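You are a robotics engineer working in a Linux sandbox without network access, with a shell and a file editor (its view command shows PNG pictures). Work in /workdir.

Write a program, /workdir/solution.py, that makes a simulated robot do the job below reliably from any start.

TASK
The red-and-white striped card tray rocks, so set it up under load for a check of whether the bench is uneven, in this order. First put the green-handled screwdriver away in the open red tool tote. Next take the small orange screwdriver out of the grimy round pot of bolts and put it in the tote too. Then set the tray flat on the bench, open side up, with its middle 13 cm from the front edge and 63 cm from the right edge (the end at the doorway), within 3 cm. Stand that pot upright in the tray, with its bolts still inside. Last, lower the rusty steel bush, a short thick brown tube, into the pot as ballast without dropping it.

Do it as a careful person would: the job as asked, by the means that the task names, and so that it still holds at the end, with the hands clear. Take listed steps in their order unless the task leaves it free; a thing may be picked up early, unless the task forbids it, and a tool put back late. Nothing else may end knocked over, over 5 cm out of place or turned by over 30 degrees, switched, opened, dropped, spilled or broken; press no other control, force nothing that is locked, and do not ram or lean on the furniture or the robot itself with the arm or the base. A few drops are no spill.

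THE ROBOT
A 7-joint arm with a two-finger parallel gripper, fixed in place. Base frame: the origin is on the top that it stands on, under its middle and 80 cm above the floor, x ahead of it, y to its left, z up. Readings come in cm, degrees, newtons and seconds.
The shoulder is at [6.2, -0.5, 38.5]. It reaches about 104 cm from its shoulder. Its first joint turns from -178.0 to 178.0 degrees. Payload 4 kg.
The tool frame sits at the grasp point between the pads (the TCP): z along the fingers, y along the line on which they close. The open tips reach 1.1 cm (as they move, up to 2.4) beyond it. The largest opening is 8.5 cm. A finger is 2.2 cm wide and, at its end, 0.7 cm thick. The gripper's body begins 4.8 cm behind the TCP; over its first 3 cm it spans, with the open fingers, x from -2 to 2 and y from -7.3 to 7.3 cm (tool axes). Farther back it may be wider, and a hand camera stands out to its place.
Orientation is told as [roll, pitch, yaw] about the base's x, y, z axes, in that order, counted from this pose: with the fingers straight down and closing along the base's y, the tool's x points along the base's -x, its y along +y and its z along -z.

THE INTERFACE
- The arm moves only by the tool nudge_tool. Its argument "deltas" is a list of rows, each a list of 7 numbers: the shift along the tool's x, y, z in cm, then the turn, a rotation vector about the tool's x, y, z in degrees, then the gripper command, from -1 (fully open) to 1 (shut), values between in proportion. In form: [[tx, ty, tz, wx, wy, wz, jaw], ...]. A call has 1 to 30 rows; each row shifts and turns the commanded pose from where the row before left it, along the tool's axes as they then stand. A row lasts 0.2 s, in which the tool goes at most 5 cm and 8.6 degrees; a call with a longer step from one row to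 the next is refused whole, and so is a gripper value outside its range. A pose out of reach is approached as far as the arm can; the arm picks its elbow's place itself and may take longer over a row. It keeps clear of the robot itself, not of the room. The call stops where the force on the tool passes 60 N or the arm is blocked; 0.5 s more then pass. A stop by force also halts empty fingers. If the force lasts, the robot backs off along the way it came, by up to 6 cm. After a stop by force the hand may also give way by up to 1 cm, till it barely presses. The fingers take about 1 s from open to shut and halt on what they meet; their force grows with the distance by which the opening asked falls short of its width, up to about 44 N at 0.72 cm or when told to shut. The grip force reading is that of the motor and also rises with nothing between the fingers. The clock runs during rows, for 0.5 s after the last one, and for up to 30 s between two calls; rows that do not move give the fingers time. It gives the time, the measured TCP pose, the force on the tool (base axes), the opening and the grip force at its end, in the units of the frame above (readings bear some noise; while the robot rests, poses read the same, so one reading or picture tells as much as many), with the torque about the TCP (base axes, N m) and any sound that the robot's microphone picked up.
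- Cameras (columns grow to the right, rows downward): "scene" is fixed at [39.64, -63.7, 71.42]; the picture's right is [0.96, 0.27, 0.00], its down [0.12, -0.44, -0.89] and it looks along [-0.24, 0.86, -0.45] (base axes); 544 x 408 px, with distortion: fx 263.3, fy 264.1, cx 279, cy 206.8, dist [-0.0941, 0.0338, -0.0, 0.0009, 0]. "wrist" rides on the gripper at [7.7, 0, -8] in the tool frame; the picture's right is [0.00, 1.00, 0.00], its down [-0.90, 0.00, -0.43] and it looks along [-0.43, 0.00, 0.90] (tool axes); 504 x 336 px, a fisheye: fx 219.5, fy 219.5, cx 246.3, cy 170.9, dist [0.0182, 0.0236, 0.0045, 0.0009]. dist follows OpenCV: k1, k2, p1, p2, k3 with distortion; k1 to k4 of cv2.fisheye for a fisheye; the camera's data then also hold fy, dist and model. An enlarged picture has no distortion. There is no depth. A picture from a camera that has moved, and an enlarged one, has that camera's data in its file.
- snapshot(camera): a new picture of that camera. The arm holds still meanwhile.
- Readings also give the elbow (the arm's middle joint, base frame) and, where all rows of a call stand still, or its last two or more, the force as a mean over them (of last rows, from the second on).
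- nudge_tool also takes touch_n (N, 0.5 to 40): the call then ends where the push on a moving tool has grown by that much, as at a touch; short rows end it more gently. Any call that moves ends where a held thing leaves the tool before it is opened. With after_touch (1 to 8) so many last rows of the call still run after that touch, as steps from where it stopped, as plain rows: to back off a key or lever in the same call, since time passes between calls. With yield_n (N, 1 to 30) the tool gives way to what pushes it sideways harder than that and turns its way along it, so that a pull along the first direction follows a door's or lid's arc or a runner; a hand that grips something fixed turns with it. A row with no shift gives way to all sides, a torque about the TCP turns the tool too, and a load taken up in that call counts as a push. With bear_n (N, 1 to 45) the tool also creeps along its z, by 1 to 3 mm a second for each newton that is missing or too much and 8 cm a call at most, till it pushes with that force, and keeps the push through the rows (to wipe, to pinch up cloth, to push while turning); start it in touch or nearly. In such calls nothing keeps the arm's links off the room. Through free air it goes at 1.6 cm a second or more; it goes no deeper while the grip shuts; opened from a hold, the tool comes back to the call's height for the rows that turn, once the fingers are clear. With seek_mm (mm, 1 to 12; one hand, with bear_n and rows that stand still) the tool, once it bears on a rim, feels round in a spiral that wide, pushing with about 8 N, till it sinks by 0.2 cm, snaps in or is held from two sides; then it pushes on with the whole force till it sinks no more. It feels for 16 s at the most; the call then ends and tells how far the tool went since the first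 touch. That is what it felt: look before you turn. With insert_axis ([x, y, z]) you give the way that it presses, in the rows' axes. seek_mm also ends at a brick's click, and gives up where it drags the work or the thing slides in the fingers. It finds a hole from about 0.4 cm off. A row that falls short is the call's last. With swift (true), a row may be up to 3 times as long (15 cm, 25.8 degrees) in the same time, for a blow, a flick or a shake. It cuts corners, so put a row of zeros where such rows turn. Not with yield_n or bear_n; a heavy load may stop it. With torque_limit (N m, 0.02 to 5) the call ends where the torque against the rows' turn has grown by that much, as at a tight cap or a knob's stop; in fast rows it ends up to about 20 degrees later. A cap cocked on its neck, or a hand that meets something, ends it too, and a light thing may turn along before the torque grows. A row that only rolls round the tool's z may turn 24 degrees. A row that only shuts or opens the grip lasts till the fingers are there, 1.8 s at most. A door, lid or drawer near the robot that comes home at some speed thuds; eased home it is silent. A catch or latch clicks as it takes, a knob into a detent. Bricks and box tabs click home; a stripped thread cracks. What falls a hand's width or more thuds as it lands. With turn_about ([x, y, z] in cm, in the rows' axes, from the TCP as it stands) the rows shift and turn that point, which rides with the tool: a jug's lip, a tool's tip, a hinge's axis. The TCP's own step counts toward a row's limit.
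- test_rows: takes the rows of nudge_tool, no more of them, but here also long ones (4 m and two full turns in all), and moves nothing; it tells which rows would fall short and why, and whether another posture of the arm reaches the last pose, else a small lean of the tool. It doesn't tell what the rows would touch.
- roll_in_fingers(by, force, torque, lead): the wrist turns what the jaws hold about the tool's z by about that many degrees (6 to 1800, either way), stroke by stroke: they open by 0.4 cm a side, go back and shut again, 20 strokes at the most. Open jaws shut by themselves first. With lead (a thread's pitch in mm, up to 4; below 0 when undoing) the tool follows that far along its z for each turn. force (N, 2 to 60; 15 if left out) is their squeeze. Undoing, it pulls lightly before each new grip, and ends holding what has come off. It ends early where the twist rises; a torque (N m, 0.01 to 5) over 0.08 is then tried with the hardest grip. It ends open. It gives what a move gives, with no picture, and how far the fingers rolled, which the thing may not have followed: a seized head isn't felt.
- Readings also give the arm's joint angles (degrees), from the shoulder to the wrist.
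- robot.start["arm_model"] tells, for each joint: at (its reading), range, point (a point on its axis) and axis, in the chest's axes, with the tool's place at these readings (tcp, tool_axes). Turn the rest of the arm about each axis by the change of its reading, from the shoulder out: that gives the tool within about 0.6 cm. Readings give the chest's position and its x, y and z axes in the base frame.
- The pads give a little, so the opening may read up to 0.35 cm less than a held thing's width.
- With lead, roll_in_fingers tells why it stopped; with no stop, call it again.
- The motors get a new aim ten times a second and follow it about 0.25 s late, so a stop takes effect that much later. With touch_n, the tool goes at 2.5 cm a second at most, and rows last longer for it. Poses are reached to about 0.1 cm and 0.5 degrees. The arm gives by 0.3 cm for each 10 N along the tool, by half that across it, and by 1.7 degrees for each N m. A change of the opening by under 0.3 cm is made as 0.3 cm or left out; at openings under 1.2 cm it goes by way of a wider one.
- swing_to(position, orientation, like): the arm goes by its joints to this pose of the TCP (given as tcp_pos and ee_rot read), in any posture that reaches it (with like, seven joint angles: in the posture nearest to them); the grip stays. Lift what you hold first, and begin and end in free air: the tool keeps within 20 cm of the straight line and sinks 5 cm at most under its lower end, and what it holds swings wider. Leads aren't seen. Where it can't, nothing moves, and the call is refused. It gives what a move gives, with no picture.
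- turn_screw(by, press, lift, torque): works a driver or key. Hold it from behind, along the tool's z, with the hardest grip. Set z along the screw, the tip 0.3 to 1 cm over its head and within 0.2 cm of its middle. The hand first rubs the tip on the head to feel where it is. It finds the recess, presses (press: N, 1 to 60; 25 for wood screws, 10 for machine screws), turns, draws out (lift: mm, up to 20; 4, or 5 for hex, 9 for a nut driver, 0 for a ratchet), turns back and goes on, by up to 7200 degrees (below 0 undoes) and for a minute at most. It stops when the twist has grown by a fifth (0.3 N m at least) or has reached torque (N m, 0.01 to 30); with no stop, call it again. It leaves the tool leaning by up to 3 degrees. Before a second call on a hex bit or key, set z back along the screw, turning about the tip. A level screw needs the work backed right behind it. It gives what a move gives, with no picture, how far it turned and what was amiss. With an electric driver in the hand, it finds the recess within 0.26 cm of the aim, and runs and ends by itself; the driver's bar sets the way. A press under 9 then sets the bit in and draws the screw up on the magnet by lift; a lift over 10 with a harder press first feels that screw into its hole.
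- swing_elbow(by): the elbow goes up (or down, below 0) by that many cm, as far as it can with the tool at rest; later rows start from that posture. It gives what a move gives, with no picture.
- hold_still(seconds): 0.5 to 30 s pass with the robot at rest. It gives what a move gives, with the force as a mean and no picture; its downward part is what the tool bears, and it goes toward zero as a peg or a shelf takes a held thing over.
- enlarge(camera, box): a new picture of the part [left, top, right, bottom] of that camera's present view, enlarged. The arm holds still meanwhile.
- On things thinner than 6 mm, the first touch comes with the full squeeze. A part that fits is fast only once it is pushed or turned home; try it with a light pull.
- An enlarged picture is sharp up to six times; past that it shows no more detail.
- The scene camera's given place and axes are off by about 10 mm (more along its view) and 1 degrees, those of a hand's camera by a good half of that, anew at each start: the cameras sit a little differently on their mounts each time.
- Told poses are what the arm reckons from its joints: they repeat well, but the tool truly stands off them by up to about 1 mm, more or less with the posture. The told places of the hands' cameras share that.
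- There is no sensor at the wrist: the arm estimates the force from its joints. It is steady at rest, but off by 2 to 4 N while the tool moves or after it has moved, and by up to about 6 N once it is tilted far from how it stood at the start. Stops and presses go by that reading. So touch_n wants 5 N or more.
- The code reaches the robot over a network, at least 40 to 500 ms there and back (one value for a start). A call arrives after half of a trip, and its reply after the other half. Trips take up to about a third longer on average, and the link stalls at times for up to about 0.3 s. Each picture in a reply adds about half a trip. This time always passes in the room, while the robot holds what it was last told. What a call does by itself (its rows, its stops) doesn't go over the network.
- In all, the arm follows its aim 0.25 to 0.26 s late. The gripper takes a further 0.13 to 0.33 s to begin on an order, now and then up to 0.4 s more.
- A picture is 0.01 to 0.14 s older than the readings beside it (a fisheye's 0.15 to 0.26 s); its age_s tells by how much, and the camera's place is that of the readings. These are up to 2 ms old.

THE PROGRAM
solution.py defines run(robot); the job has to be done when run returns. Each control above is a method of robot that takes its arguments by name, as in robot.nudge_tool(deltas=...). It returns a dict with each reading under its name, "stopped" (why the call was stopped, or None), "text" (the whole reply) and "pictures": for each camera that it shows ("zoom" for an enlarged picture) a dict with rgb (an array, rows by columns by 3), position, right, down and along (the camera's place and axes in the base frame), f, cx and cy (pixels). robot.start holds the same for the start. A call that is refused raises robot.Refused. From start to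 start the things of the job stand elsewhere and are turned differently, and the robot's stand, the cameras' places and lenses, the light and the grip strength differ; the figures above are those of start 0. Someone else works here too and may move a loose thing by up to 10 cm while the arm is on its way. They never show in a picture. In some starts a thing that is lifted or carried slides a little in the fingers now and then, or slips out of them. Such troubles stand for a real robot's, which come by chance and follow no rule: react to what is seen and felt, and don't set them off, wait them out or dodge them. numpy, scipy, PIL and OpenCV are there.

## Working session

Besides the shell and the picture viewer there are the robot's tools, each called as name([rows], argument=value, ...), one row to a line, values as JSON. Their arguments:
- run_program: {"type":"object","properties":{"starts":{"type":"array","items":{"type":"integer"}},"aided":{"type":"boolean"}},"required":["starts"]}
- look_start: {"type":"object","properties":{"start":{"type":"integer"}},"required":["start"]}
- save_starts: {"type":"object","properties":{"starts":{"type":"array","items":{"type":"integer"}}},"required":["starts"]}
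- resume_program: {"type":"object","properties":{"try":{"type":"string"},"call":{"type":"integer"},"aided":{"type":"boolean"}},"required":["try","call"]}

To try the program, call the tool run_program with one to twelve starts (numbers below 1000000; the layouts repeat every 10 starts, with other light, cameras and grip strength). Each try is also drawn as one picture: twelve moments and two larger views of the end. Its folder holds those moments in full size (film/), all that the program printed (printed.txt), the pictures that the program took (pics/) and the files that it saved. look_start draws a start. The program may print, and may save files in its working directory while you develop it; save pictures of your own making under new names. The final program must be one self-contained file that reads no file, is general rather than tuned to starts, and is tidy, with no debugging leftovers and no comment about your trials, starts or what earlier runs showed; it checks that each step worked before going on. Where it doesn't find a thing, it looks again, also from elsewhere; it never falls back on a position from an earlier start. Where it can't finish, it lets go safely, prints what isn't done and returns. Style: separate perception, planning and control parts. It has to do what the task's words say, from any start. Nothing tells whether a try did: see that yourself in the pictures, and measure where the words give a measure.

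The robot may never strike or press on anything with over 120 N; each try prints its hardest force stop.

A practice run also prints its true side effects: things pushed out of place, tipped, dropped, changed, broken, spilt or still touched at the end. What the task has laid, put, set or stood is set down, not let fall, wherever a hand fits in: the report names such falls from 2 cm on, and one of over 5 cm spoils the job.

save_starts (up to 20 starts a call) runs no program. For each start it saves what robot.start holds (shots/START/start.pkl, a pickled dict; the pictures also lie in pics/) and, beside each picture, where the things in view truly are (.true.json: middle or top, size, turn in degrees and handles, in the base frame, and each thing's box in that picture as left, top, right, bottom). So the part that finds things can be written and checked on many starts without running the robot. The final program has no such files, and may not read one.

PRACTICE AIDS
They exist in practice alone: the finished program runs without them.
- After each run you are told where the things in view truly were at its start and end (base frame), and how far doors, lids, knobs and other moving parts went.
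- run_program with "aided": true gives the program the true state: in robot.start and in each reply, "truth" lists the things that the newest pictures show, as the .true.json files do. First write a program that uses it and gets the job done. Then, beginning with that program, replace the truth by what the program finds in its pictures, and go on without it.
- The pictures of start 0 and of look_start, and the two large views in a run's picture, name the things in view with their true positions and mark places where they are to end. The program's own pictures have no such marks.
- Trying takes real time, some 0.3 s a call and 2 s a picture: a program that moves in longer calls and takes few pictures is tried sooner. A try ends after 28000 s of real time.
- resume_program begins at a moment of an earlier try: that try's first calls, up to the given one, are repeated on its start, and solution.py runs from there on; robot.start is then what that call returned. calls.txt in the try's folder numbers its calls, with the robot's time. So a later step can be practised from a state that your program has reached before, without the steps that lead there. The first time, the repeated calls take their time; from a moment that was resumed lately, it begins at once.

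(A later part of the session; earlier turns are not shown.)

```bash
cd /workdir; ls; wc -l src/*.py; cat src/1_geometry.py
```

```text
__pycache__
dev
pics
runs
shots
solution.py
src
start0
view
  423 src/1_geometry.py
  487 src/2_perception.py
  302 src/3_planning.py
   99 src/4_control.py
  437 src/5_job.py
 1748 total
"""Put two screwdrivers in the tote, then stack tray, pot and bush at a measured spot.

The file has five parts: geometry, perception, planning, control and the job itself.
Lengths are in cm, angles in degrees and forces in N, in the robot's base frame.
"""
import contextlib
import functools
import itertools
from dataclasses import dataclass

import cv2
import numpy as np
from scipy.optimize import least_squares
from scipy.spatial.transform import Rotation

# =====================================================================================
# GEOMETRY: frames, the shapes of the things, and the shape of the robot
# =====================================================================================

UP = np.array([0.0, 0.0, 1.0])
X, Y, Z, YAW, PITCH, ROLL = range(6)  # the entries of a thing's pose


def unit(v):
    return v / np.maximum(np.linalg.norm(v, axis=-1, keepdims=True), 1e-9)


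def heading(azimuth):
    """Level unit vector(s) at an azimuth."""
    a = np.radians(azimuth)
    return np.stack([np.cos(a), np.sin(a), np.zeros_like(a)], axis=-1)


def azimuth_of(v):
    return np.degrees(np.arctan2(v[1], v[0]))


def wrap(angle, period=360.0):
    return (angle + period / 2) % period - period / 2


def turn(axis, angle):
    return Rotation.from_rotvec(unit(np.asarray(axis, float)) * angle, degrees=True).as_matrix()


def aligning(a, b):
    """The smallest rotation that takes the direction a to the direction b."""
    return turn(np.cross(a, b), np.degrees(np.arccos(np.clip(unit(a) @ unit(b), -1, 1))))


def axes_of(pose):
    """Rotation matrix of a pose (x, y, z, yaw, pitch, roll), or of a stack of poses."""
    return Rotation.from_euler("ZYX", np.asarray(pose)[..., 3:], degrees=True).as_matrix()


def tilt_of(pose):
    return np.degrees(np.arccos(np.clip(axes_of(pose)[2, 2], -1, 1)))


def to_local(pose, points):
    return (points - pose[:3]) @ axes_of(pose)


def to_base(pose, points):
    return np.asarray(points, float) @ axes_of(pose).T + pose[:3]


def frame(position, axes):
    """A pose as a 4x4 matrix, the form in which the tool's poses are kept; also for stacks."""
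    result = np.zeros((*np.shape(position)[:-1], 4, 4))
    result[..., :3, :3], result[..., :3, 3], result[..., 3, 3] = axes, position, 1.0
    return result


def frame_of(pose):
    return frame(pose[..., :3], axes_of(pose))


def pose_of(matrix):
    """The pose of a frame. Only round things lean far, so these are told by their z axis alone."""
    if matrix[2, 2] > 0.8:
        return np.r_[matrix[:3, 3], Rotation.from_matrix(matrix[:3, :3]).as_euler("ZYX", degrees=True)]
    return np.r_[matrix[:3, 3], azimuth_of(matrix[:3, 2]), np.degrees(np.arccos(max(matrix[2, 2], -1))), 0.0]


def shifted(frames, by):
    return frame(frames[..., :3, 3] + by, frames[..., :3, :3])


def backed_off(tool, distance):
    return shifted(tool, -distance * tool[:3, 2])


def carried(frames, points):
    """Where points that ride with a frame, or with each of a stack of frames, are."""
    return points @ frames[..., :3, :3].swapaxes(-1, -2) + frames[..., None, :3, 3]


def separation(a, b):
    """The distance and the angle between two frames."""
    angle = Rotation.from_matrix(a[:3, :3].T @ b[:3, :3]).magnitude()
    return np.linalg.norm(b[:3, 3] - a[:3, 3]), np.degrees(angle)


def between(a, b, fractions):
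    """Frames on the straight way from one frame to another."""
    fractions = np.asarray(fractions, float)[:, None]
    swing = Rotation.from_matrix(a[:3, :3].T @ b[:3, :3]).as_rotvec()
    return frame(a[:3, 3] + fractions * (b - a)[:3, 3], a[:3, :3] @ Rotation.from_rotvec(fractions * swing).as_matrix())


def sampled(path, count):
    """A path's waypoints, with so many steps from each to the next."""
    legs = [between(a, b, np.arange(count) / count) for a, b in zip(path, path[1:])]
    return np.concatenate(legs + [path[-1][None]])


def fingers_down(camera_side):
    """The tool's axes with the fingers straight down and the camera at an azimuth."""
    return np.column_stack([heading(camera_side), heading(camera_side - 90.0), -UP])


def box_distance(points, centre, half):
    d = np.abs(points - centre) - half
    return np.linalg.norm(np.maximum(d, 0), axis=-1) + np.minimum(d.max(axis=-1), 0)


def box_points(low, high, step=0.8):
    """Points all over the faces of a box."""
    ticks = [np.linspace(a, b, int(np.ceil((b - a) / step)) + 1) for a, b in zip(low, high)]
    grid = np.stack(np.meshgrid(*ticks, indexing="ij"), axis=-1)
    outer = np.ones(grid.shape[:3], bool)
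    outer[1:-1, 1:-1, 1:-1] = False
    return grid[outer]


def thinned(points, cell):
    """One of the points from each cell of a grid."""
    return points[np.unique(np.round(points / cell), axis=0, return_index=True)[1]]


def ring(radius, z, count):
    return radius * heading(np.arange(count) * 360.0 / count) + z * UP


def along_lines(lines, step):
    """Points on straight lines, and the direction of the line at each."""
    points, tangents = [], []
    for a, b in np.asarray(lines, float):
        count = int(np.ceil(np.linalg.norm(b - a) / step))
        points.append(a + np.outer((np.arange(count) + 0.5) / count, b - a))
        tangents.append(np.tile(unit(b - a), (count, 1)))
    return np.vstack(points), np.vstack(tangents)


def rectangle(half_x, half_y, z):
    corners = [(-half_x, -half_y, z), (half_x, -half_y, z), (half_x, half_y, z), (-half_x, half_y, z)]
    return list(zip(corners, corners[1:] + corners[:1]))


class Round:
    """A thing that is round about its own z axis.

    sections: (z from, z to, radius). rims: (z, radius, side, outer), a circle on an end that faces
    up (+1) or down (-1), which is or isn't its outer edge. paint: (colour, points of that colour).
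    """

    def __init__(self, name, sections, rims, paint, step):
        self.name, self.sections, self.rims, self.paint, self.step = name, sections, rims, paint, step
        self.flanks, self.radius = sections, sections[0][2]
        self.reach = max(np.hypot(max(-a, b), r) for a, b, r in sections)

    def outline(self, eyes):
        """Edge points, their tangents and whether they show, from each eye in the thing's frame."""
        towards, far = unit(eyes * (1, 1, 0))[:, None], np.hypot(eyes[:, :1], eyes[:, 1:2])
        points, tangents, shows = [], [], []
        for z0, z1, radius in self.flanks:
            spine, way = along_lines([(z0 * UP, z1 * UP)], self.step)
            graze = (radius / np.maximum(far, radius))[:, None]
            for side in (-1, 1):
                points.append(spine + radius * (graze * towards + side * np.sqrt(1 - graze ** 2) * np.cross(UP, towards)))
                tangents.append(way)
                shows.append(far > 1.4 * radius)
        for z, radius, side, outer in self.rims:
            circle = ring(radius, z, int(min(40, max(8, 2 * np.pi * radius / self.step))))
            points.append(np.broadcast_to(circle, (len(eyes), *circle.shape)))
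            tangents.append(unit(np.cross(UP, circle)))
            shows.append((side * (eyes[:, 2:] - z) > 3.0) | (outer & (eyes[:, :2] @ circle[:, :2].T > 0.3 * radius * far + radius ** 2)))
        shows = [np.broadcast_to(show, part.shape[:2]) for show, part in zip(shows, points)]
        return np.hstack(points), np.vstack(tangents), np.hstack(shows)

    def surface(self):
        return np.vstack([ring(r, z, max(6, int(8 * r))) for a, b, r in self.sections
                          for z in np.linspace(a, b, int((b - a) / 0.8) + 2)])

    def distance(self, points):
        out = np.hypot(points[..., 0], points[..., 1])
        flat = np.stack([out, points[..., 2]], axis=-1)
        return np.min([box_distance(flat, (0, (a + b) / 2), (r, (b - a) / 2))
                       for a, b, r in self.sections], axis=0)


class Pot(Round):
    RADIUS, WALL, HEIGHT, FLOOR = 5.05, 0.5, 6.6, 0.4  # RADIUS is that of the wall's middle

    def __init__(self):
        super().__init__("pot of bolts", [(0.0, self.HEIGHT, 5.3)],
                         [(self.HEIGHT, 5.3, 1, True), (self.HEIGHT, 5.0, 1, False)],
                         [("dark", ring(3.6, self.HEIGHT, 12))], 0.8)
        self.flanks = []  # the wall is as dark as the bench, so the rim alone counts

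    @classmethod
    def holds(cls, pot, pose):
        """Whether a thing at a pose is down inside the pot."""
        x, y, z = to_local(pot, pose[:3])
        return bool(np.hypot(x, y) < cls.RADIUS - 1.0 and z < cls.HEIGHT - 0.6)

    def distance(self, points):
        flat = np.stack([np.hypot(points[..., 0], points[..., 1]), points[..., 2]], axis=-1)
        wall = box_distance(flat, (self.RADIUS, self.HEIGHT / 2), (self.WALL / 2, self.HEIGHT / 2))
        return np.minimum(wall, box_distance(flat, (0, self.FLOOR / 2), (self.RADIUS, self.FLOOR / 2)))


class Tray:
    """A shallow box. Its long walls both lean to its +y side, so the rim lies askew over the floor."""
    name = "card tray"
    FOOT, RIM, SKEW, HEIGHT, FLOOR = (9.33, 5.33), (9.75, 5.37), 0.48, 2.15, 0.4  # FOOT and RIM: half sizes
    reach = 11.2

    def __init__(self):
        rim = along_lines(np.array(rectangle(*self.RIM, self.HEIGHT)) + (0, self.SKEW, 0), 0.9)
        foot = along_lines(rectangle(*self.FOOT, 0.1), 0.9)
        self.edges = np.vstack([rim[0], foot[0]]), np.vstack([rim[1], foot[1]])
        self.paint = [("cream", np.array([(x, y, self.FLOOR) for x in (-8, -6.5, 6.5, 8) for y in (-3, 0, 3)])),
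                      ("stripes", along_lines(rectangle(9.5, 5.35, 1.1), 1.2)[0] + (0, self.SKEW / 2, 0))]

    def outline(self, eyes):
        points = np.broadcast_to(self.edges[0], (len(eyes), *self.edges[0].shape))
        return points, self.edges[1], np.ones(points.shape[:2], bool)

    def surface(self):
        return np.vstack([along_lines(rectangle(*self.FOOT, z), 0.9)[0] for z in (0.0, self.HEIGHT)])

    @classmethod
    def outside(cls, points):
        """How far outside the walls points are, seen from above."""
        return box_distance(points[..., :2], 0.0, cls.FOOT)

    @classmethod
    def holds(cls, tray, pose):
        """Whether a thing at a pose has its middle within the walls."""
        return bool(cls.outside(to_local(tray, pose[:3])) < 0)

    def distance(self, points):
        outside = self.outside(points)
        wall = box_distance(np.stack([outside, points[..., 2]], axis=-1), (0, self.HEIGHT / 2), (0.2, self.HEIGHT / 2))
        return np.minimum(wall, np.hypot(np.maximum(outside, 0), points[..., 2] - self.FLOOR))


class Tote:
    """An open box with a gable at each end and a carrying bar between the gables."""
    name = "tool tote"
    LONG, WIDE, WALL, TOP, BAR, BAR_RADIUS, FLOOR = 20.0, 10.0, 9.0, 18.0, 16.4, 0.92, 0.3
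    reach = 24.0

    def __init__(self):
        gable = [(-self.WIDE, self.WALL), (-2.0, self.TOP), (2.0, self.TOP), (self.WIDE, self.WALL)]
        lines = [((x, *a), (x, *b)) for x in (-self.LONG, self.LONG) for a, b in zip(gable, gable[1:])]
        lines += [((-self.LONG, y, self.WALL), (self.LONG, y, self.WALL)) for y in (-self.WIDE, self.WIDE)]
        self.edges = along_lines(lines, 1.5)
        self.bar = along_lines([((-19, 0, self.BAR), (19, 0, self.BAR))], 2.0)
        inside = [(x, y, 7.0) for x in np.linspace(-19, 19, 11) for y in (-9, -6, 6, 9)]
        ends = [(x, y, 13.0) for x in (-self.LONG, self.LONG) for y in (-5, -3, 3, 5)]
        self.paint = [("red", np.array(inside + ends * 2, float))]

    def outline(self, eyes):
        across = self.BAR_RADIUS * unit(np.cross((1, 0, 0), eyes - self.BAR * UP))[:, None]
        rims = np.broadcast_to(self.edges[0], (len(eyes), *self.edges[0].shape))
        points = np.hstack([rims, self.bar[0] + across, self.bar[0] - across])
        return points, np.vstack([self.edges[1], self.bar[1], self.bar[1]]), np.ones(points.shape[:2], bool)

    @classmethod
    def holds(cls, tote, pose):
        """Whether a thing at a pose is down inside the tote."""
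        return bool(np.all(np.abs(to_local(tote, pose[:3])) < (cls.LONG, cls.WIDE, cls.WALL - 2)))

    def distance(self, points):
        """Distance to the walls, the gables and the bar; the floor is left out."""
        x, y, z = np.abs(points[..., 0]), np.abs(points[..., 1]), points[..., 2]
        wall = np.hypot(np.maximum(np.abs(y - self.WIDE + 0.15) - 0.15, 0), np.maximum(z - self.WALL, 0))
        bar = np.maximum(np.hypot(y, z - self.BAR) - self.BAR_RADIUS, 0)
        lengthwise = np.hypot(np.minimum(wall, bar), np.maximum(x - self.LONG - 0.6, 0))
        slope = 0.747 * (y - self.WIDE) + 0.664 * (z - self.WALL)
        beside = np.maximum(np.maximum(slope, 0), np.maximum(y - self.WIDE, z - self.TOP))
        return np.minimum(lengthwise, np.hypot(np.maximum(np.abs(x - self.LONG + 0.15) - 0.15, 0), beside))


def spine(z0, z1, count):
    return np.outer(np.linspace(z0, z1, count), UP)


# A screwdriver's origin is where its handle is gripped, and its z axis points to the tip.
GREEN = Round("green screwdriver", [(-4.3, 2.3, 1.3), (2.6, 4.4, 1.0), (4.6, 15.4, 0.28)],
              [(-4.8, 0.87, -1, True), (4.3, 1.1, 1, True)], [("green", spine(-4.2, 4.0, 12))], 0.4)
ORANGE = Round("orange screwdriver", [(-2.4, -0.6, 0.76), (-0.6, 2.4, 0.66), (2.5, 7.6, 0.19)],
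               [(-2.4, 0.72, -1, True), (-0.6, 0.76, 1, True), (2.4, 0.66, 1, True)],
               [("orange", spine(-2.2, -0.8, 5)), ("grey", spine(0.2, 2.0, 5))], 0.35)
BUSH = Round("steel bush", [(-3.3, 3.3, 2.1)],
             [(3.3, 2.1, 1, True), (3.3, 1.48, 1, False), (-3.3, 2.1, -1, True), (-3.3, 1.48, -1, False)],
             [("brown", np.vstack([ring(1.3, z, 6) for z in (-2.6, 0.0, 2.6)]))], 0.5)
POT, TRAY, TOTE = Pot(), Tray(), Tote()
SCREWDRIVERS = (GREEN, ORANGE)


class Hand:
    """The gripper with its cameras and the wrist, in the tool frame."""
    MAX_OPENING = 8.5
    CAMERA = np.array([7.7, 0.0, -8.1])
    SIGHT = unit(np.array([-0.21, 0.0, 1.0]))  # a line of sight that passes well clear of the fingers

    @staticmethod
    def finger_joint(opening):
        y = opening / 2 + 0.75
        return y, -7.65 + np.sqrt(5.7 ** 2 - (y - 1.3) ** 2)

    @classmethod
    def tip(cls, opening):
        """How far the fingertips reach beyond the TCP."""
        return cls.finger_joint(opening)[1] + 4.4

    @staticmethod
    def link(a, b, radius, half_width):
        a, b = np.array(a), np.array(b)
        normal = radius * unit(b - a)[::-1] * (-1, 1)
        middle = a + np.outer(np.linspace(0, 1, 8), b - a)
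        cap = ring(radius, 0, 6)[:, :2]
        profile = np.vstack([middle + normal, middle - normal, a + cap, b + cap])
        return np.vstack([np.insert(profile, 0, x, axis=1) for x in np.linspace(-half_width, half_width, 3)])

    @classmethod
    def finger_parts(cls, opening):
        """Convex parts of both fingers, the two pads first."""
        (y, z), tip, face = cls.finger_joint(opening), cls.tip(opening), opening / 2
        table = [0.0, 2.5, 4.0, 8.5]
        knuckle = (np.interp(opening, table, [5.4, 5.75, 6.0, 6.35]),
                   np.interp(opening, table, [-6.4, -6.9, -7.3, -8.7]))
        parts = [box_points((-1.1, face, tip - 3.75), (1.1, face + 0.7, tip)),
                 box_points((-0.8, face + 0.7, tip - 4.4), (0.8, face + 1.3, tip - 0.6)),
                 cls.link((y + 1.7, z - 0.6), knuckle, 0.65, 1.35),
                 cls.link((y, z), (1.3, -7.65), 0.6, 1.95)]
        return [part * (1, side, 1) for part in parts for side in (1, -1)]

    @staticmethod
    def body_parts():
        """The palm, the box on its back, the camera, its bracket, the sensor head and the wrist."""
        return [box_points((-2.0, -3.0, -7.0), (2.0, 3.0, -4.8), 1.2),
                box_points((-2.0, -4.3, -10.5), (2.0, 4.3, -7.0), 1.2),
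                box_points((-5.4, -1.7, -12.0), (-3.1, 1.7, -8.4), 1.0),
                box_points((6.5, -1.3, -11.5), (9.7, 1.3, -8.3), 1.0),
                box_points((3.7, -0.6, -12.6), (6.8, 0.6, -10.2), 1.2),
                box_points((3.5, -4.6, -16.5), (7.7, 4.6, -13.7), 1.2),
                np.vstack([ring(3.75, z, 20) for z in np.arange(-10.0, -27.0, -1.2)])]

    @classmethod
    @functools.cache
    def points(cls, opening):
        return thinned(np.vstack(cls.finger_parts(opening) + cls.body_parts()), 0.5)


class Blocks:
    """Fixed surroundings, as boxes given by their lowest and their highest corner."""

    def __init__(self, *boxes):
        self.boxes = np.array(boxes, float)

    def distance(self, points):
        return np.min([box_distance(points, (low + high) / 2, (high - low) / 2) for low, high in self.boxes], axis=0)


# The robot's base plate, column and mast.
STAND = Blocks([(-12.2, -12, -1), (12.2, 21.6, 10.3)], [(-12, -7, 0), (13, 20.5, 60)])
# Behind the bench's clear front strip lie flat things, then tall ones; from the front right corner.
FLAT_CLUTTER = Blocks([(-300, 25, -1), (0, 90, 3.5)])
TALL_CLUTTER = Blocks([(-300, 37, -1), (0, 90, 20)])


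class Kinematics:
    """The arm as two links and a ball wrist, with the elbow up and in the plane of the arm."""
    # The joint angles to keep to: short of the stops, and with little twist in the forearm.
    LOWEST = np.array([-170, 2, -170, 7, -80, -112, -150])
    HIGHEST = np.array([170, 120, 170, 143, 80, 112, 150])

    def __init__(self, start):
        model = start["arm_model"]
        points = np.array(model["point"])
        self.shoulder = np.r_[points[0, :2], points[1, 2]] + start["chest position"]
        self.upper, self.fore, self.hand = np.linalg.norm(np.diff([*points[1::2], model["tcp"]], axis=0), axis=1)

    def joints(self, tools):
        """The joint angles for a tool pose, or for a stack of them, and the wrist's distance."""
        wrist = tools[..., :3, 3] - self.hand * tools[..., :3, 2] - self.shoulder
        far = np.linalg.norm(wrist, axis=-1)
        elbow = np.arccos(np.clip((far ** 2 - self.upper ** 2 - self.fore ** 2) / (2 * self.upper * self.fore), -1, 1))
        lift = np.arccos(wrist[..., 2] / far) - np.arctan2(self.fore * np.sin(elbow), self.upper + self.fore * np.cos(elbow))
        swing = np.arctan2(wrist[..., 1], wrist[..., 0])
        forearm = Rotation.from_euler("ZY", np.stack([swing, lift + elbow], axis=-1)).as_matrix()
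        rest = forearm.swapaxes(-1, -2) @ tools[..., :3, :3]
        x, y, z = np.moveaxis(rest[..., :, 2], -1, 0)
        twist, bend, roll = -np.arctan2(y, x), np.arctan2(np.hypot(x, y), z), np.arctan2(rest[..., 2, 1], rest[..., 2, 0])
        # With the fingers in the plane of the arm, the wrist bends either way and needs no twist.
        wrist = np.where(np.abs(y) < 0.07, [0 * far, np.arctan2(x, z), wrap(twist + roll, 2 * np.pi)], [twist, bend, roll])
        return np.degrees(np.stack([swing, lift, 0 * far, elbow, *wrist], axis=-1)), far

    def comfort(self, tools):
        """About how many degrees the tightest joint has to spare; below 0, the pose is to be avoided."""
        joints, far = self.joints(tools)
        spare = np.minimum(joints - self.LOWEST, self.HIGHEST - joints).min(axis=-1)
        return np.minimum(spare, 5 * (self.upper + self.fore - 3.0 - far))

    def spin(self, tools):
        """How far the wrist is wound up."""
        joints = self.joints(tools)[0]
        return joints[..., 4] + joints[..., 6]
```

```bash
cd /workdir; cat src/2_perception.py
```

```text
# =====================================================================================
# PERCEPTION: pictures in, poses out
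# =====================================================================================

@dataclass
class Sighting:
    at: np.ndarray  # the thing's frame
    edges: float  # how well the outline lies on edges in the pictures, up to 1
    colour: float  # how much of the thing has its colours, up to 1
    seen: float  # the share of the outline that is in view

    @property
    def pose(self):
        return pose_of(self.at)

    @property
    def score(self):
        return self.edges + 0.5 * self.colour


class View:
    """An enlarged (so undistorted) picture of the hand's camera, and where it was taken from."""

    def __init__(self, picture, tool, opening, mount):
        self.rgb, self.focal = picture["rgb"], float(picture["f"])
        self.centre = np.array([picture["cx"], picture["cy"]], float)
        self.told_eye = np.array(picture["position"], float)
        self.told_axes = Rotation.from_matrix(
            np.column_stack([picture["right"], picture["down"], picture["along"]])).as_matrix()
        self.screens = [carried(tool, part) for part in Hand.finger_parts(opening) + Hand.body_parts()[:2]]
        self.cache = {}
        self.set_mount(mount)

    def set_mount(self, mount):
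        """Correct the told pose by the camera's shift and turn on its mount."""
        self.eye = self.told_eye + self.told_axes @ mount[:3]
        self.axes = self.told_axes @ Rotation.from_rotvec(mount[3:], degrees=True).as_matrix()
        self.cache.pop("clear", None)

    def hide_behind(self, points):
        """Leave out the part of the picture that a convex thing hides."""
        self.screens.append(points)
        self.cache.pop("clear", None)

    def project(self, points):
        local = (points - self.eye) @ self.axes
        return self.centre + self.focal * local[..., :2] / np.maximum(local[..., 2:], 0.5)

    def rays(self, pixels):
        return unit(np.insert((pixels - self.centre) / self.focal, 2, 1.0, axis=-1) @ self.axes.T)

    def on_level(self, pixels, z):
        """Where the rays through these pixels meet the level z."""
        rays = self.rays(np.asarray(pixels, float))
        return self.eye + rays * (z - self.eye[2]) / np.minimum(rays[..., 2:], -0.05)

    def sample(self, image, pixels):
        """Values of an image at an (n, m, 2) array of pixels; 0 outside of it."""
        pixels = np.ascontiguousarray(pixels, np.float32)
        return cv2.remap(image, pixels, None, cv2.INTER_LINEAR, borderMode=cv2.BORDER_CONSTANT)

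    def cached(self, key, make):
        if key not in self.cache:
            self.cache[key] = make()
        return self.cache[key]

    def clear(self):
        """1 where the hand doesn't hide the room, else 0."""
        def make():
            mask = np.ones(self.rgb.shape[:2], np.uint8)
            for screen in self.screens:
                cv2.fillConvexPoly(mask, cv2.convexHull(np.round(self.project(screen)).astype(np.int32)), 0)
            return cv2.erode(mask, np.ones((7, 7), np.uint8)).astype(np.float32)
        return self.cached("clear", make)

    def edge_field(self, blur, sharp):
        """Edge directions as double-angle vectors, their length levelling off or (sharp) not."""
        def make():
            image = cv2.GaussianBlur(np.sqrt(self.rgb.astype(np.float32) / 255), (0, 0), blur)
            dx, dy = (cv2.Sobel(image, cv2.CV_32F, i, 1 - i) * (blur + 0.4) * 2.5 / 8 for i in (1, 0))
            xx, yy, xy = (dx * dx).mean(axis=2), (dy * dy).mean(axis=2), (dx * dy).mean(axis=2)
            power = xx + yy
            weight = (power + 0.02 ** 2) ** -0.75 if sharp else 1 / (power + 0.025 ** 2)
            return np.dstack([(xx - yy) * weight, 2 * xy * weight])
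        return self.cached(("edges", blur, sharp), make)

    def edge_support(self, points, tangents, blur_cm, sharp=False):
        """How strongly an edge runs through each point along its tangent, and whether it is in view."""
        pixels = self.project(points)
        way = unit(self.project(points + 0.05 * tangents) - pixels)
        blur = blur_cm * self.focal / np.linalg.norm(points[len(points) // 2, 0] - self.eye)
        blur = min((0.7, 1.0, 1.5, 2.2, 3.3, 5.0, 7.5), key=lambda b: abs(np.log(b / blur)))
        field = self.sample(self.edge_field(blur, sharp), pixels)
        support = field[..., 0] * (way[..., 1] ** 2 - way[..., 0] ** 2) - field[..., 1] * 2 * way.prod(axis=-1)
        return support, self.sample(self.clear(), pixels)

    def colour(self, name):
        return self.cached(name, lambda: colour_map(self.rgb, name))

    def colour_at(self, name, points):
        pixels = self.project(points)
        return self.sample(self.colour(name), pixels), self.sample(self.clear(), pixels)


def ramp(value, low, high):
    return np.clip((value - low) / (high - low), 0, 1)


def colour_map(rgb, name):
    """How much each pixel has the named colour, from 0 to 1."""
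    r, g, b = cv2.split(cv2.GaussianBlur(rgb.astype(np.float32), (0, 0), 0.8) + 3.0)
    if name == "red":
        return ramp(r / np.maximum(g, b), 1.2, 1.5) * ramp(b / g, 0.66, 0.78)
    if name == "green":
        return ramp(g / r, 1.04, 1.2) * ramp(g / b, 1.02, 1.15)
    if name == "orange":
        return ramp(r / g, 1.5, 1.75) * ramp(g / b, 1.15, 1.3) * ramp(r, 90, 130)
    if name == "grey":
        return ramp(b / r, 0.72, 0.86) * ramp(g, 170, 130)
    if name == "cream":
        return ramp(g, 85, 125) * ramp(r / g, 1.3, 1.2)
    if name == "brown":
        return ramp(r / b, 1.12, 1.28) * ramp(r / g, 1.5, 1.35) * ramp(g, 40, 62) * ramp(g, 150, 120)
    if name == "dark":
        return ramp(g, 105, 75)
    if name == "stripes":
        near = np.ones((15, 15), np.uint8)
        red = ramp(r / np.maximum(g, b), 1.3, 1.7) * ramp(r, 60, 90)
        return cv2.dilate(red, near) * cv2.dilate(colour_map(rgb, "cream"), near)
    raise KeyError(name)


def blobs(view, colour, min_area):
    """Pixel lists of the patches of a colour, the largest first."""
    mask = (view.colour(colour) * view.clear() > 0.5).astype(np.uint8)
    count, labels, stats, _ = cv2.connectedComponentsWithStats(
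        cv2.morphologyEx(mask, cv2.MORPH_CLOSE, np.ones((5, 5), np.uint8)))
    order = [i for i in 1 + np.argsort(-stats[1:count, cv2.CC_STAT_AREA]) if stats[i, cv2.CC_STAT_AREA] >= min_area]
    return [np.argwhere(labels == i)[:, ::-1].astype(float) for i in order[:8]]


# ---- the camera's mount

def image_features(view):
    grey = (255 * (cv2.cvtColor(view.rgb, cv2.COLOR_RGB2GRAY) / 255.0) ** 0.6).astype(np.uint8)
    sift = cv2.SIFT_create(2500, contrastThreshold=0.01, enable_precise_upscale=True)
    keys, descriptors = sift.detectAndCompute(grey, view.clear().astype(np.uint8))
    if descriptors is None or len(keys) < 2:
        return None
    return np.array([k.pt for k in keys]), np.sqrt(descriptors / descriptors.sum(axis=1, keepdims=True))


def epipolar_error(a, b, pixels_a, pixels_b):
    """By how many pixels matched features miss being rays that meet."""
    rays_a, rays_b, baseline = a.rays(pixels_a), b.rays(pixels_b), unit(b.eye - a.eye)
    plane_a, plane_b = np.cross(baseline, rays_a), np.cross(baseline, rays_b)
    scale = np.sqrt((plane_a ** 2).sum(axis=1) / b.focal ** 2 + (plane_b ** 2).sum(axis=1) / a.focal ** 2)
    return (plane_a * rays_b).sum(axis=1) / scale


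def calibrate_mount(views):
    """The camera's offset on its mount that makes the views agree, and how many features then do."""
    features, matches = [image_features(view) for view in views], []
    for i, j in itertools.combinations(range(len(views)), 2):
        if features[i] is None or features[j] is None or np.linalg.norm(views[i].eye - views[j].eye) < 3:
            continue
        pairs = cv2.BFMatcher().knnMatch(features[i][1], features[j][1], k=2)
        good = [best for best, second in pairs if best.distance < 0.8 * second.distance]
        a, b = features[i][0][[m.queryIdx for m in good]], features[j][0][[m.trainIdx for m in good]]
        likely = np.abs(epipolar_error(views[i], views[j], a, b)) < 0.06 * views[i].focal
        if likely.sum() > 5:
            matches.append((views[i], views[j], a[likely], b[likely]))

    def residuals(mount):
        for view in views:
            view.set_mount(mount)
        return np.concatenate([epipolar_error(*match) for match in matches] + [mount])

    mount = np.zeros(6)
    for scale in (4.0, 1.5, 0.5):
        mount = least_squares(residuals, mount, loss="cauchy", f_scale=scale).x
    return mount, int((np.abs(residuals(mount)[:-6]) < 1.0).sum())


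# ---- fitting a shape to views

def edge_scores(shape, views, frames, blur_cm, sharp=False):
    """For each frame, the mean edge support of the shape's outline, and the share of it in view."""
    total, weight, whole = 0.0, 0.0, 0.0
    for view in views:
        points, tangents, shows = shape.outline(np.einsum("nji,nj->ni", frames[:, :3, :3], view.eye - frames[:, :3, 3]))
        support, clear = view.edge_support(carried(frames, points), tangents @ frames[:, :3, :3].swapaxes(1, 2), blur_cm, sharp)
        total = total + (support * clear * shows).sum(axis=1)
        weight = weight + (clear * shows).sum(axis=1)
        whole = np.maximum(whole, shows.sum(axis=1))
    return total / np.maximum(weight, 0.38 * shows.shape[1]), np.minimum(weight / (whole + 1e-6), 1.0)


def colour_scores(shape, views, frames):
    """For each frame, how well the shape's colours are there, as the geometric mean over them."""
    score = 1.0
    for name, patch in shape.paint:
        samples = [view.colour_at(name, carried(frames, patch)) for view in views]
        total = sum((value * clear).sum(axis=1) for value, clear in samples)
        score = score * total / np.maximum(sum(clear.sum(axis=1) for _, clear in samples), 0.4 * len(patch))
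    return score ** (1 / len(shape.paint))


def in_batches(score, poses):
    return np.concatenate([score(poses[i:i + 1500]) for i in range(0, len(poses), 1500)])


def match_scores(shape, views, frames, blur_cm):
    return in_batches(lambda f: edge_scores(shape, views, f, blur_cm)[0] + 0.5 * colour_scores(shape, views, f), frames)


def assess(shape, views, at):
    edges, seen = edge_scores(shape, views, at[None], 0.06)
    return Sighting(at, float(edges[0]), float(colour_scores(shape, views, at[None])[0]), float(seen[0]))


def climb(score, pose, free, step, finest, reach):
    """Pattern search over the free entries of a pose; a turn is scaled to move the far end by a step."""
    moves = np.zeros((3 ** len(free), 6))
    moves[:, free] = list(itertools.product((0, -1, 1), repeat=len(free)))
    moves[:, 3:] *= np.degrees(1 / reach)
    for _ in range(60):
        best = np.argmax(score(pose + step * moves))
        pose = pose + step * moves[best]
        if best == 0:
            step /= 2
            if step < finest:
                break
    return pose


def refine(shape, views, pose, free, blur_cm=0.25, place=frame_of, doubt=lambda poses: 0.0):
    """Slide a pose onto the edges, from a coarse blur down to a fine one.

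    place makes frames of poses, and doubt gives what unlikely poses lose of their score.
    """
    def fine_scores(poses):
        frames = place(poses)
        return edge_scores(shape, views, frames, 0.04, True)[0] + 0.1 * colour_scores(shape, views, frames) - 4 * doubt(poses)

    for blur in (0.6, 0.25, 0.1):
        if blur <= blur_cm:
            pose = climb(lambda p: match_scores(shape, views, place(p), blur) - doubt(p), pose, free, blur, blur / 2, shape.reach)
    return assess(shape, views, place(climb(fine_scores, pose, free, 0.08, 0.01, shape.reach)))


def pose_grid(centre, radius, step, z, yaws=(0.0,), pitch=0.0):
    ticks = np.arange(-radius, radius + step / 2, step)
    grid = np.stack(np.meshgrid(ticks, ticks, [0.0], yaws, [pitch], [0.0]), axis=-1).reshape(-1, 6)
    return grid[np.hypot(grid[:, X], grid[:, Y]) <= radius] + (centre[0], centre[1], z, 0, 0, 0)


def peaks(poses, scores, count, apart):
    """The best few poses that lie apart from each other."""
    found, scores = [], scores.copy()
    while len(found) < count and np.isfinite(scores).any():
        found.append(poses[np.argmax(scores)])
        scores[np.linalg.norm(poses[:, :2] - found[-1][:2], axis=1) < apart] = -np.inf
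    return found


def best_of(sightings):
    return max(sightings, key=lambda s: s.score, default=None)


def with_colour(shape, views, poses, least):
    """The poses at which the shape's colours show well enough to look for its edges."""
    return poses[in_batches(lambda f: colour_scores(shape, views, f), frame_of(poses)) >= least]


def search_grid(shape, views, poses, free, blur_cm, least_colour):
    poses = with_colour(shape, views, poses, least_colour)
    if not len(poses):
        return None
    starts = peaks(poses, match_scores(shape, views, frame_of(poses), blur_cm), 4, 1.5)
    return best_of(refine(shape, views, pose, free, blur_cm) for pose in starts)


# ---- the things

def red_patch(view):
    """The middle of the largest red patch, taken to be at the height of the tote's walls, and its area."""
    patches = blobs(view, "red", 200)
    if not patches:
        return None, 0.0
    points = view.on_level(patches[0], Tote.WALL)
    area = (np.linalg.norm(points - view.eye, axis=1) ** 2).sum() / view.focal ** 2
    return np.median(points, axis=0), area


def find_tote(views, centre, radius):
    poses = pose_grid(centre, radius, 1.5, 0.0, np.arange(-90.0, 90.0, 5.0))
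    scores = in_batches(lambda f: colour_scores(TOTE, views, f), frame_of(poses))
    poses = poses[np.argsort(-scores)[:1500]]
    starts = peaks(poses, match_scores(TOTE, views, frame_of(poses), 0.6), 4, 2.0)
    tote = best_of(refine(TOTE, views, pose, [X, Y, YAW], 0.6) for pose in starts)
    if tote.at[:3, 0] @ tote.at[:3, 3] < 0:
        tote.at[:3, :2] *= -1  # its x is to point away from the robot
    return tote


def find_tray(views, centre, radius):
    spots = pose_grid(centre, radius, 1.0, 0.0)
    stripes = [view.on_level(np.argwhere(view.colour("stripes") > 0.5)[::20, ::-1], 1.1) for view in views]
    near = sum((np.linalg.norm(spots[:, None, :2] - s[None, :, :2], axis=2) < Tray.reach).sum(axis=1) for s in stripes)
    spots = spots[np.argsort(-near)[:700]]
    poses = np.vstack([spots + yaw * np.eye(6)[YAW] for yaw in np.arange(-90.0, 90.0, 5.0)])
    tray = search_grid(TRAY, views, poses, [X, Y, YAW], 0.6, 0.2)
    if tray is None:
        return None
    starts = [np.r_[to_base(tray.pose, (0, shift * Tray.SKEW, 0)), tray.pose[YAW] + half_turn, 0, 0]
              for shift, half_turn in ((0, 0), (-1, 0), (1, 0), (0, 180), (1, 180), (2, 180))]
    return best_of(refine(TRAY, views, start, [X, Y, YAW], 0.1) for start in starts)


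def find_pot(views, centre, radius):
    """Find the rim at about its usual height, then whether it lies level."""
    def from_rim(poses):
        return frame_of(poses) @ frame(-Pot.HEIGHT * UP, np.eye(3))

    poses = np.vstack([pose_grid(centre, radius, 0.35, z) for z in (0.2, 1.2)])
    level = search_grid(POT, views, poses, [X, Y, Z], 0.25, 0.35)
    if level is None:
        return None
    leaning = refine(POT, views, level.pose + Pot.HEIGHT * np.eye(6)[Z], [X, Y, Z, PITCH, ROLL], 0.25, from_rim)
    return leaning if leaning.edges > level.edges + 0.04 else level


def find_standing_bush(views, centre, radius):
    return search_grid(BUSH, views, pose_grid(centre, radius, 0.3, 3.4), [X, Y, Z], 0.1, 0.25)


def find_lying_bush(views, centre, radius):
    poses = pose_grid(centre, radius, 0.6, 2.1, np.arange(-90.0, 90.0, 12.0), 90.0)
    return search_grid(BUSH, views, poses, [X, Y, Z, YAW, PITCH], 0.25, 0.25)


def find_bush_in_pot(views, pot):
    """On the bolts the bush may stand, lean or lie; None where it isn't there."""
    poses = np.vstack([pose_grid(pot, 3.0, 0.5, pot[Z] + z, np.arange(0.0, 360.0, 15 / np.sin(np.radians(pitch))), pitch)
                       for pitch in np.arange(8.0, 90.0, 15.0) for z in (2.8, 3.7, 4.6)])
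    sighting = search_grid(BUSH, views, poses, [X, Y, Z, YAW, PITCH], 0.25, 0.25)
    return sighting if sighting is not None and sighting.edges > 0.45 and sighting.seen > 0.9 else None


def meeting_point(eyes, rays):
    """The point nearest to some rays, and its largest distance from them."""
    across = np.eye(3) - rays[:, :, None] * rays[:, None, :]
    point = np.linalg.solve(across.sum(axis=0) + 1e-9 * np.eye(3), np.einsum("nij,nj->i", across, eyes))
    return point, np.linalg.norm(np.einsum("nij,nj->ni", across, point - eyes), axis=1).max()


def colour_spots(views, colour, areas, centre, radius):
    """Points at which two views see a patch of that colour and size (in cm^2), best agreeing first."""
    rays = []
    for view in views:
        per_cm2 = (view.focal / np.linalg.norm(view.eye - np.r_[centre[:2], 2.0])) ** 2
        patches = [p for p in blobs(view, colour, 0.5 * areas[0] * per_cm2) if len(p) < 2 * areas[1] * per_cm2]
        rays.append([view.rays(patch.mean(axis=0)) for patch in patches])
    spots = []
    for i, j in itertools.combinations(range(len(views)), 2):
        for pair in itertools.product(rays[i], rays[j]):
            point, miss = meeting_point(np.array([views[i].eye, views[j].eye]), np.array(pair))
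            if miss < 1.5 and -3 < point[2] < 14 and np.linalg.norm(point[:2] - centre[:2]) < radius:
                spots.append(np.r_[point[:2], max(point[2], 0.8), miss])
    spots = np.array(spots).reshape(-1, 4)
    return [spot[:3] for spot in peaks(spots, -spots[:, 3], 5, 1.5)]


def find_screwdriver(shape, views, centre, radius):
    """Find the coloured part in two views, then the way in which the rest points."""
    colour, patch = shape.paint[0]
    area = np.ptp(patch[:, 2]) * 2 * shape.radius
    turns = np.array(list(itertools.product(np.arange(0.0, 360.0, 4.0), np.arange(62.0, 146.0, 6.0), [0.0])))
    sightings = []
    for spot in colour_spots(views, colour, (0.5 * area, 1.5 * area), centre, radius):
        poses = np.hstack([np.zeros_like(turns), turns])
        ways = axes_of(poses)[:, :, 2]
        poses[:, :3] = spot - patch[:, 2].mean() * ways
        poses = poses[poses[:, Z] + shape.sections[-1][1] * ways[:, 2] > -2.0]
        scores = match_scores(shape, views, frame_of(poses), 0.25)
        for _ in range(2):
            start = poses[np.argmax(scores)]
            scores[np.abs(wrap(poses[:, YAW] - start[YAW])) < 30] = -np.inf
            sightings.append(refine(shape, views, start, [X, Y, Z, YAW, PITCH]))
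    return best_of(sightings)


def find(shape, views, centre, radius):
    """The best sighting of a thing within a radius of a place, or None where none is convincing."""
    finders = {TOTE: [find_tote], TRAY: [find_tray], POT: [find_pot], BUSH: [find_standing_bush, find_lying_bush]}
    for finder in finders.get(shape, [functools.partial(find_screwdriver, shape)]):
        sighting = finder(views, centre, radius)
        if convincing(shape, sighting) and sighting.seen > 0.9 and sighting.pose[Z] > -1.0:
            return sighting
    return None


def convincing(shape, sighting):
    edges, colour = {TOTE: (0.55, 0.5), TRAY: (0.45, 0.25), POT: (0.55, 0.4), BUSH: (0.55, 0.3),
                     GREEN: (0.4, 0.55), ORANGE: (0.3, 0.5)}[shape]
    return sighting is not None and sighting.edges > edges and sighting.colour > colour and sighting.seen > 0.3


def find_again(shape, view, pose, radius):
    """Where one view shows a thing that is still at a pose, or has been pushed along the bench from it."""
    if shape in (TOTE, TRAY):
        free, blur, shifts = [X, Y, YAW], 0.6, pose_grid((0, 0), radius, 1.0, 0.0, np.arange(-30.0, 31.0, 5.0))
    else:
        free, blur, shifts = [X, Y], 0.25, pose_grid((0, 0), radius, 0.5, 0.0)
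    stayed, moved = refine(shape, [view], pose, free, 0.1), search_grid(shape, [view], pose + shifts, free, blur, 0.1)
    return moved if moved is not None and moved.score > stayed.score + 0.08 else stayed


def find_in_hand(shape, view, tool, in_hand, opening):
    """Where a held thing is, given that it can only slide and turn between the pads and sag a little."""
    pads = backed_off(tool, 1.0 - Hand.tip(opening))
    from_pads = np.linalg.inv(pads) @ tool @ in_hand

    def place(slides):
        return pads @ frame_of(slides) @ from_pads

    def doubt(slides):
        return 0.05 * np.linalg.norm(slides * (1, 3, 1, 0, 0.1, 0.1), axis=1)

    steps = np.arange(-2.0, 2.1, 0.4)
    slides = np.array(list(itertools.product(steps, [0], steps, [0], np.arange(-28, 29, 4), [0])), float)
    starts = [np.zeros(6), slides[np.argmax(match_scores(shape, [view], place(slides), 0.1) - doubt(slides))]]
    firm, slid = (refine(shape, [view], start, [X, Y, Z, PITCH, ROLL], 0.1, place, doubt) for start in starts)
    return slid if slid.score > firm.score + 0.1 else firm


# ---- the bench

@dataclass
class Bench:
    corner: np.ndarray  # where the front edge meets the right edge
    azimuth: float  # along the front edge, towards the right

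    def point(self, from_right, from_front):
        return (self.corner - np.multiply.outer(from_right, heading(self.azimuth))
                + np.multiply.outer(from_front, heading(self.azimuth + 90)))

    def measure(self, points):
        """Distances from the right edge and from the front edge."""
        offset = points - self.corner
        return -offset @ heading(self.azimuth), offset @ heading(self.azimuth + 90)


def border_scores(views, lines, span, blur_cm, sharp=False):
    """How well lines (x, y, 0, azimuth, ...) are borders with the dark top on their left alone."""
    ways, left = heading(lines[:, YAW])[:, None], heading(lines[:, YAW] + 90)[:, None]
    points = lines[:, None, :3] + span[:, None] * ways
    total, weight = 0.0, 0.0
    for view in views:
        support, clear = view.edge_support(points, np.broadcast_to(ways, points.shape), blur_cm, sharp)
        inside = view.colour_at("dark", points + 0.8 * left)[0] * (1 - view.colour_at("red", points + 0.8 * left)[0])
        outside = np.mean([1 - view.colour_at("dark", points - d * left)[0] for d in (1.5, 5.0, 10.0)], axis=0)
        total, weight = total + (clear * inside * outside * support).sum(axis=1), weight + clear.sum(axis=1)
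    return total / np.maximum(weight, len(span))


def find_border(views, lines, span, free):
    line = lines[np.argmax(in_batches(lambda p: border_scores(views, p, span, 0.6), lines))]
    for blur, sharp in ((0.25, False), (0.08, True)):
        line = climb(lambda p: border_scores(views, p, span, blur, sharp), line, free, 2 * blur, blur / 4, np.ptp(span))
    return line, float(border_scores(views, line[None], span, 0.25)[0])


def find_bench(views, tote):
    """The bench's front right corner. The robot and the tote both stand on the bench, the tote further right."""
    middle, rough = 0.6 * tote[:3], azimuth_of(tote)
    lines = np.array([np.r_[middle + d * heading(rough + 90), rough + a, 0, 0]
                      for d in np.arange(-40.0, 0.0, 0.6) for a in np.arange(-30.0, 30.0, 0.8)])
    front, front_score = find_border(views, lines, np.linspace(-40, 50, 61), [X, Y, YAW])
    lines = np.array([np.r_[front[:3] + d * heading(front[YAW]), front[YAW] + 90, 0, 0]
                      for d in np.arange(10.0, 110.0, 0.4)])
    right, right_score = find_border(views, lines, np.linspace(0.5, 55, 50), [X, Y])
    along = (right[:3] - front[:3]) @ heading(front[YAW])
    return Bench(front[:3] + along * heading(front[YAW]), front[YAW]), min(front_score, right_score)
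```

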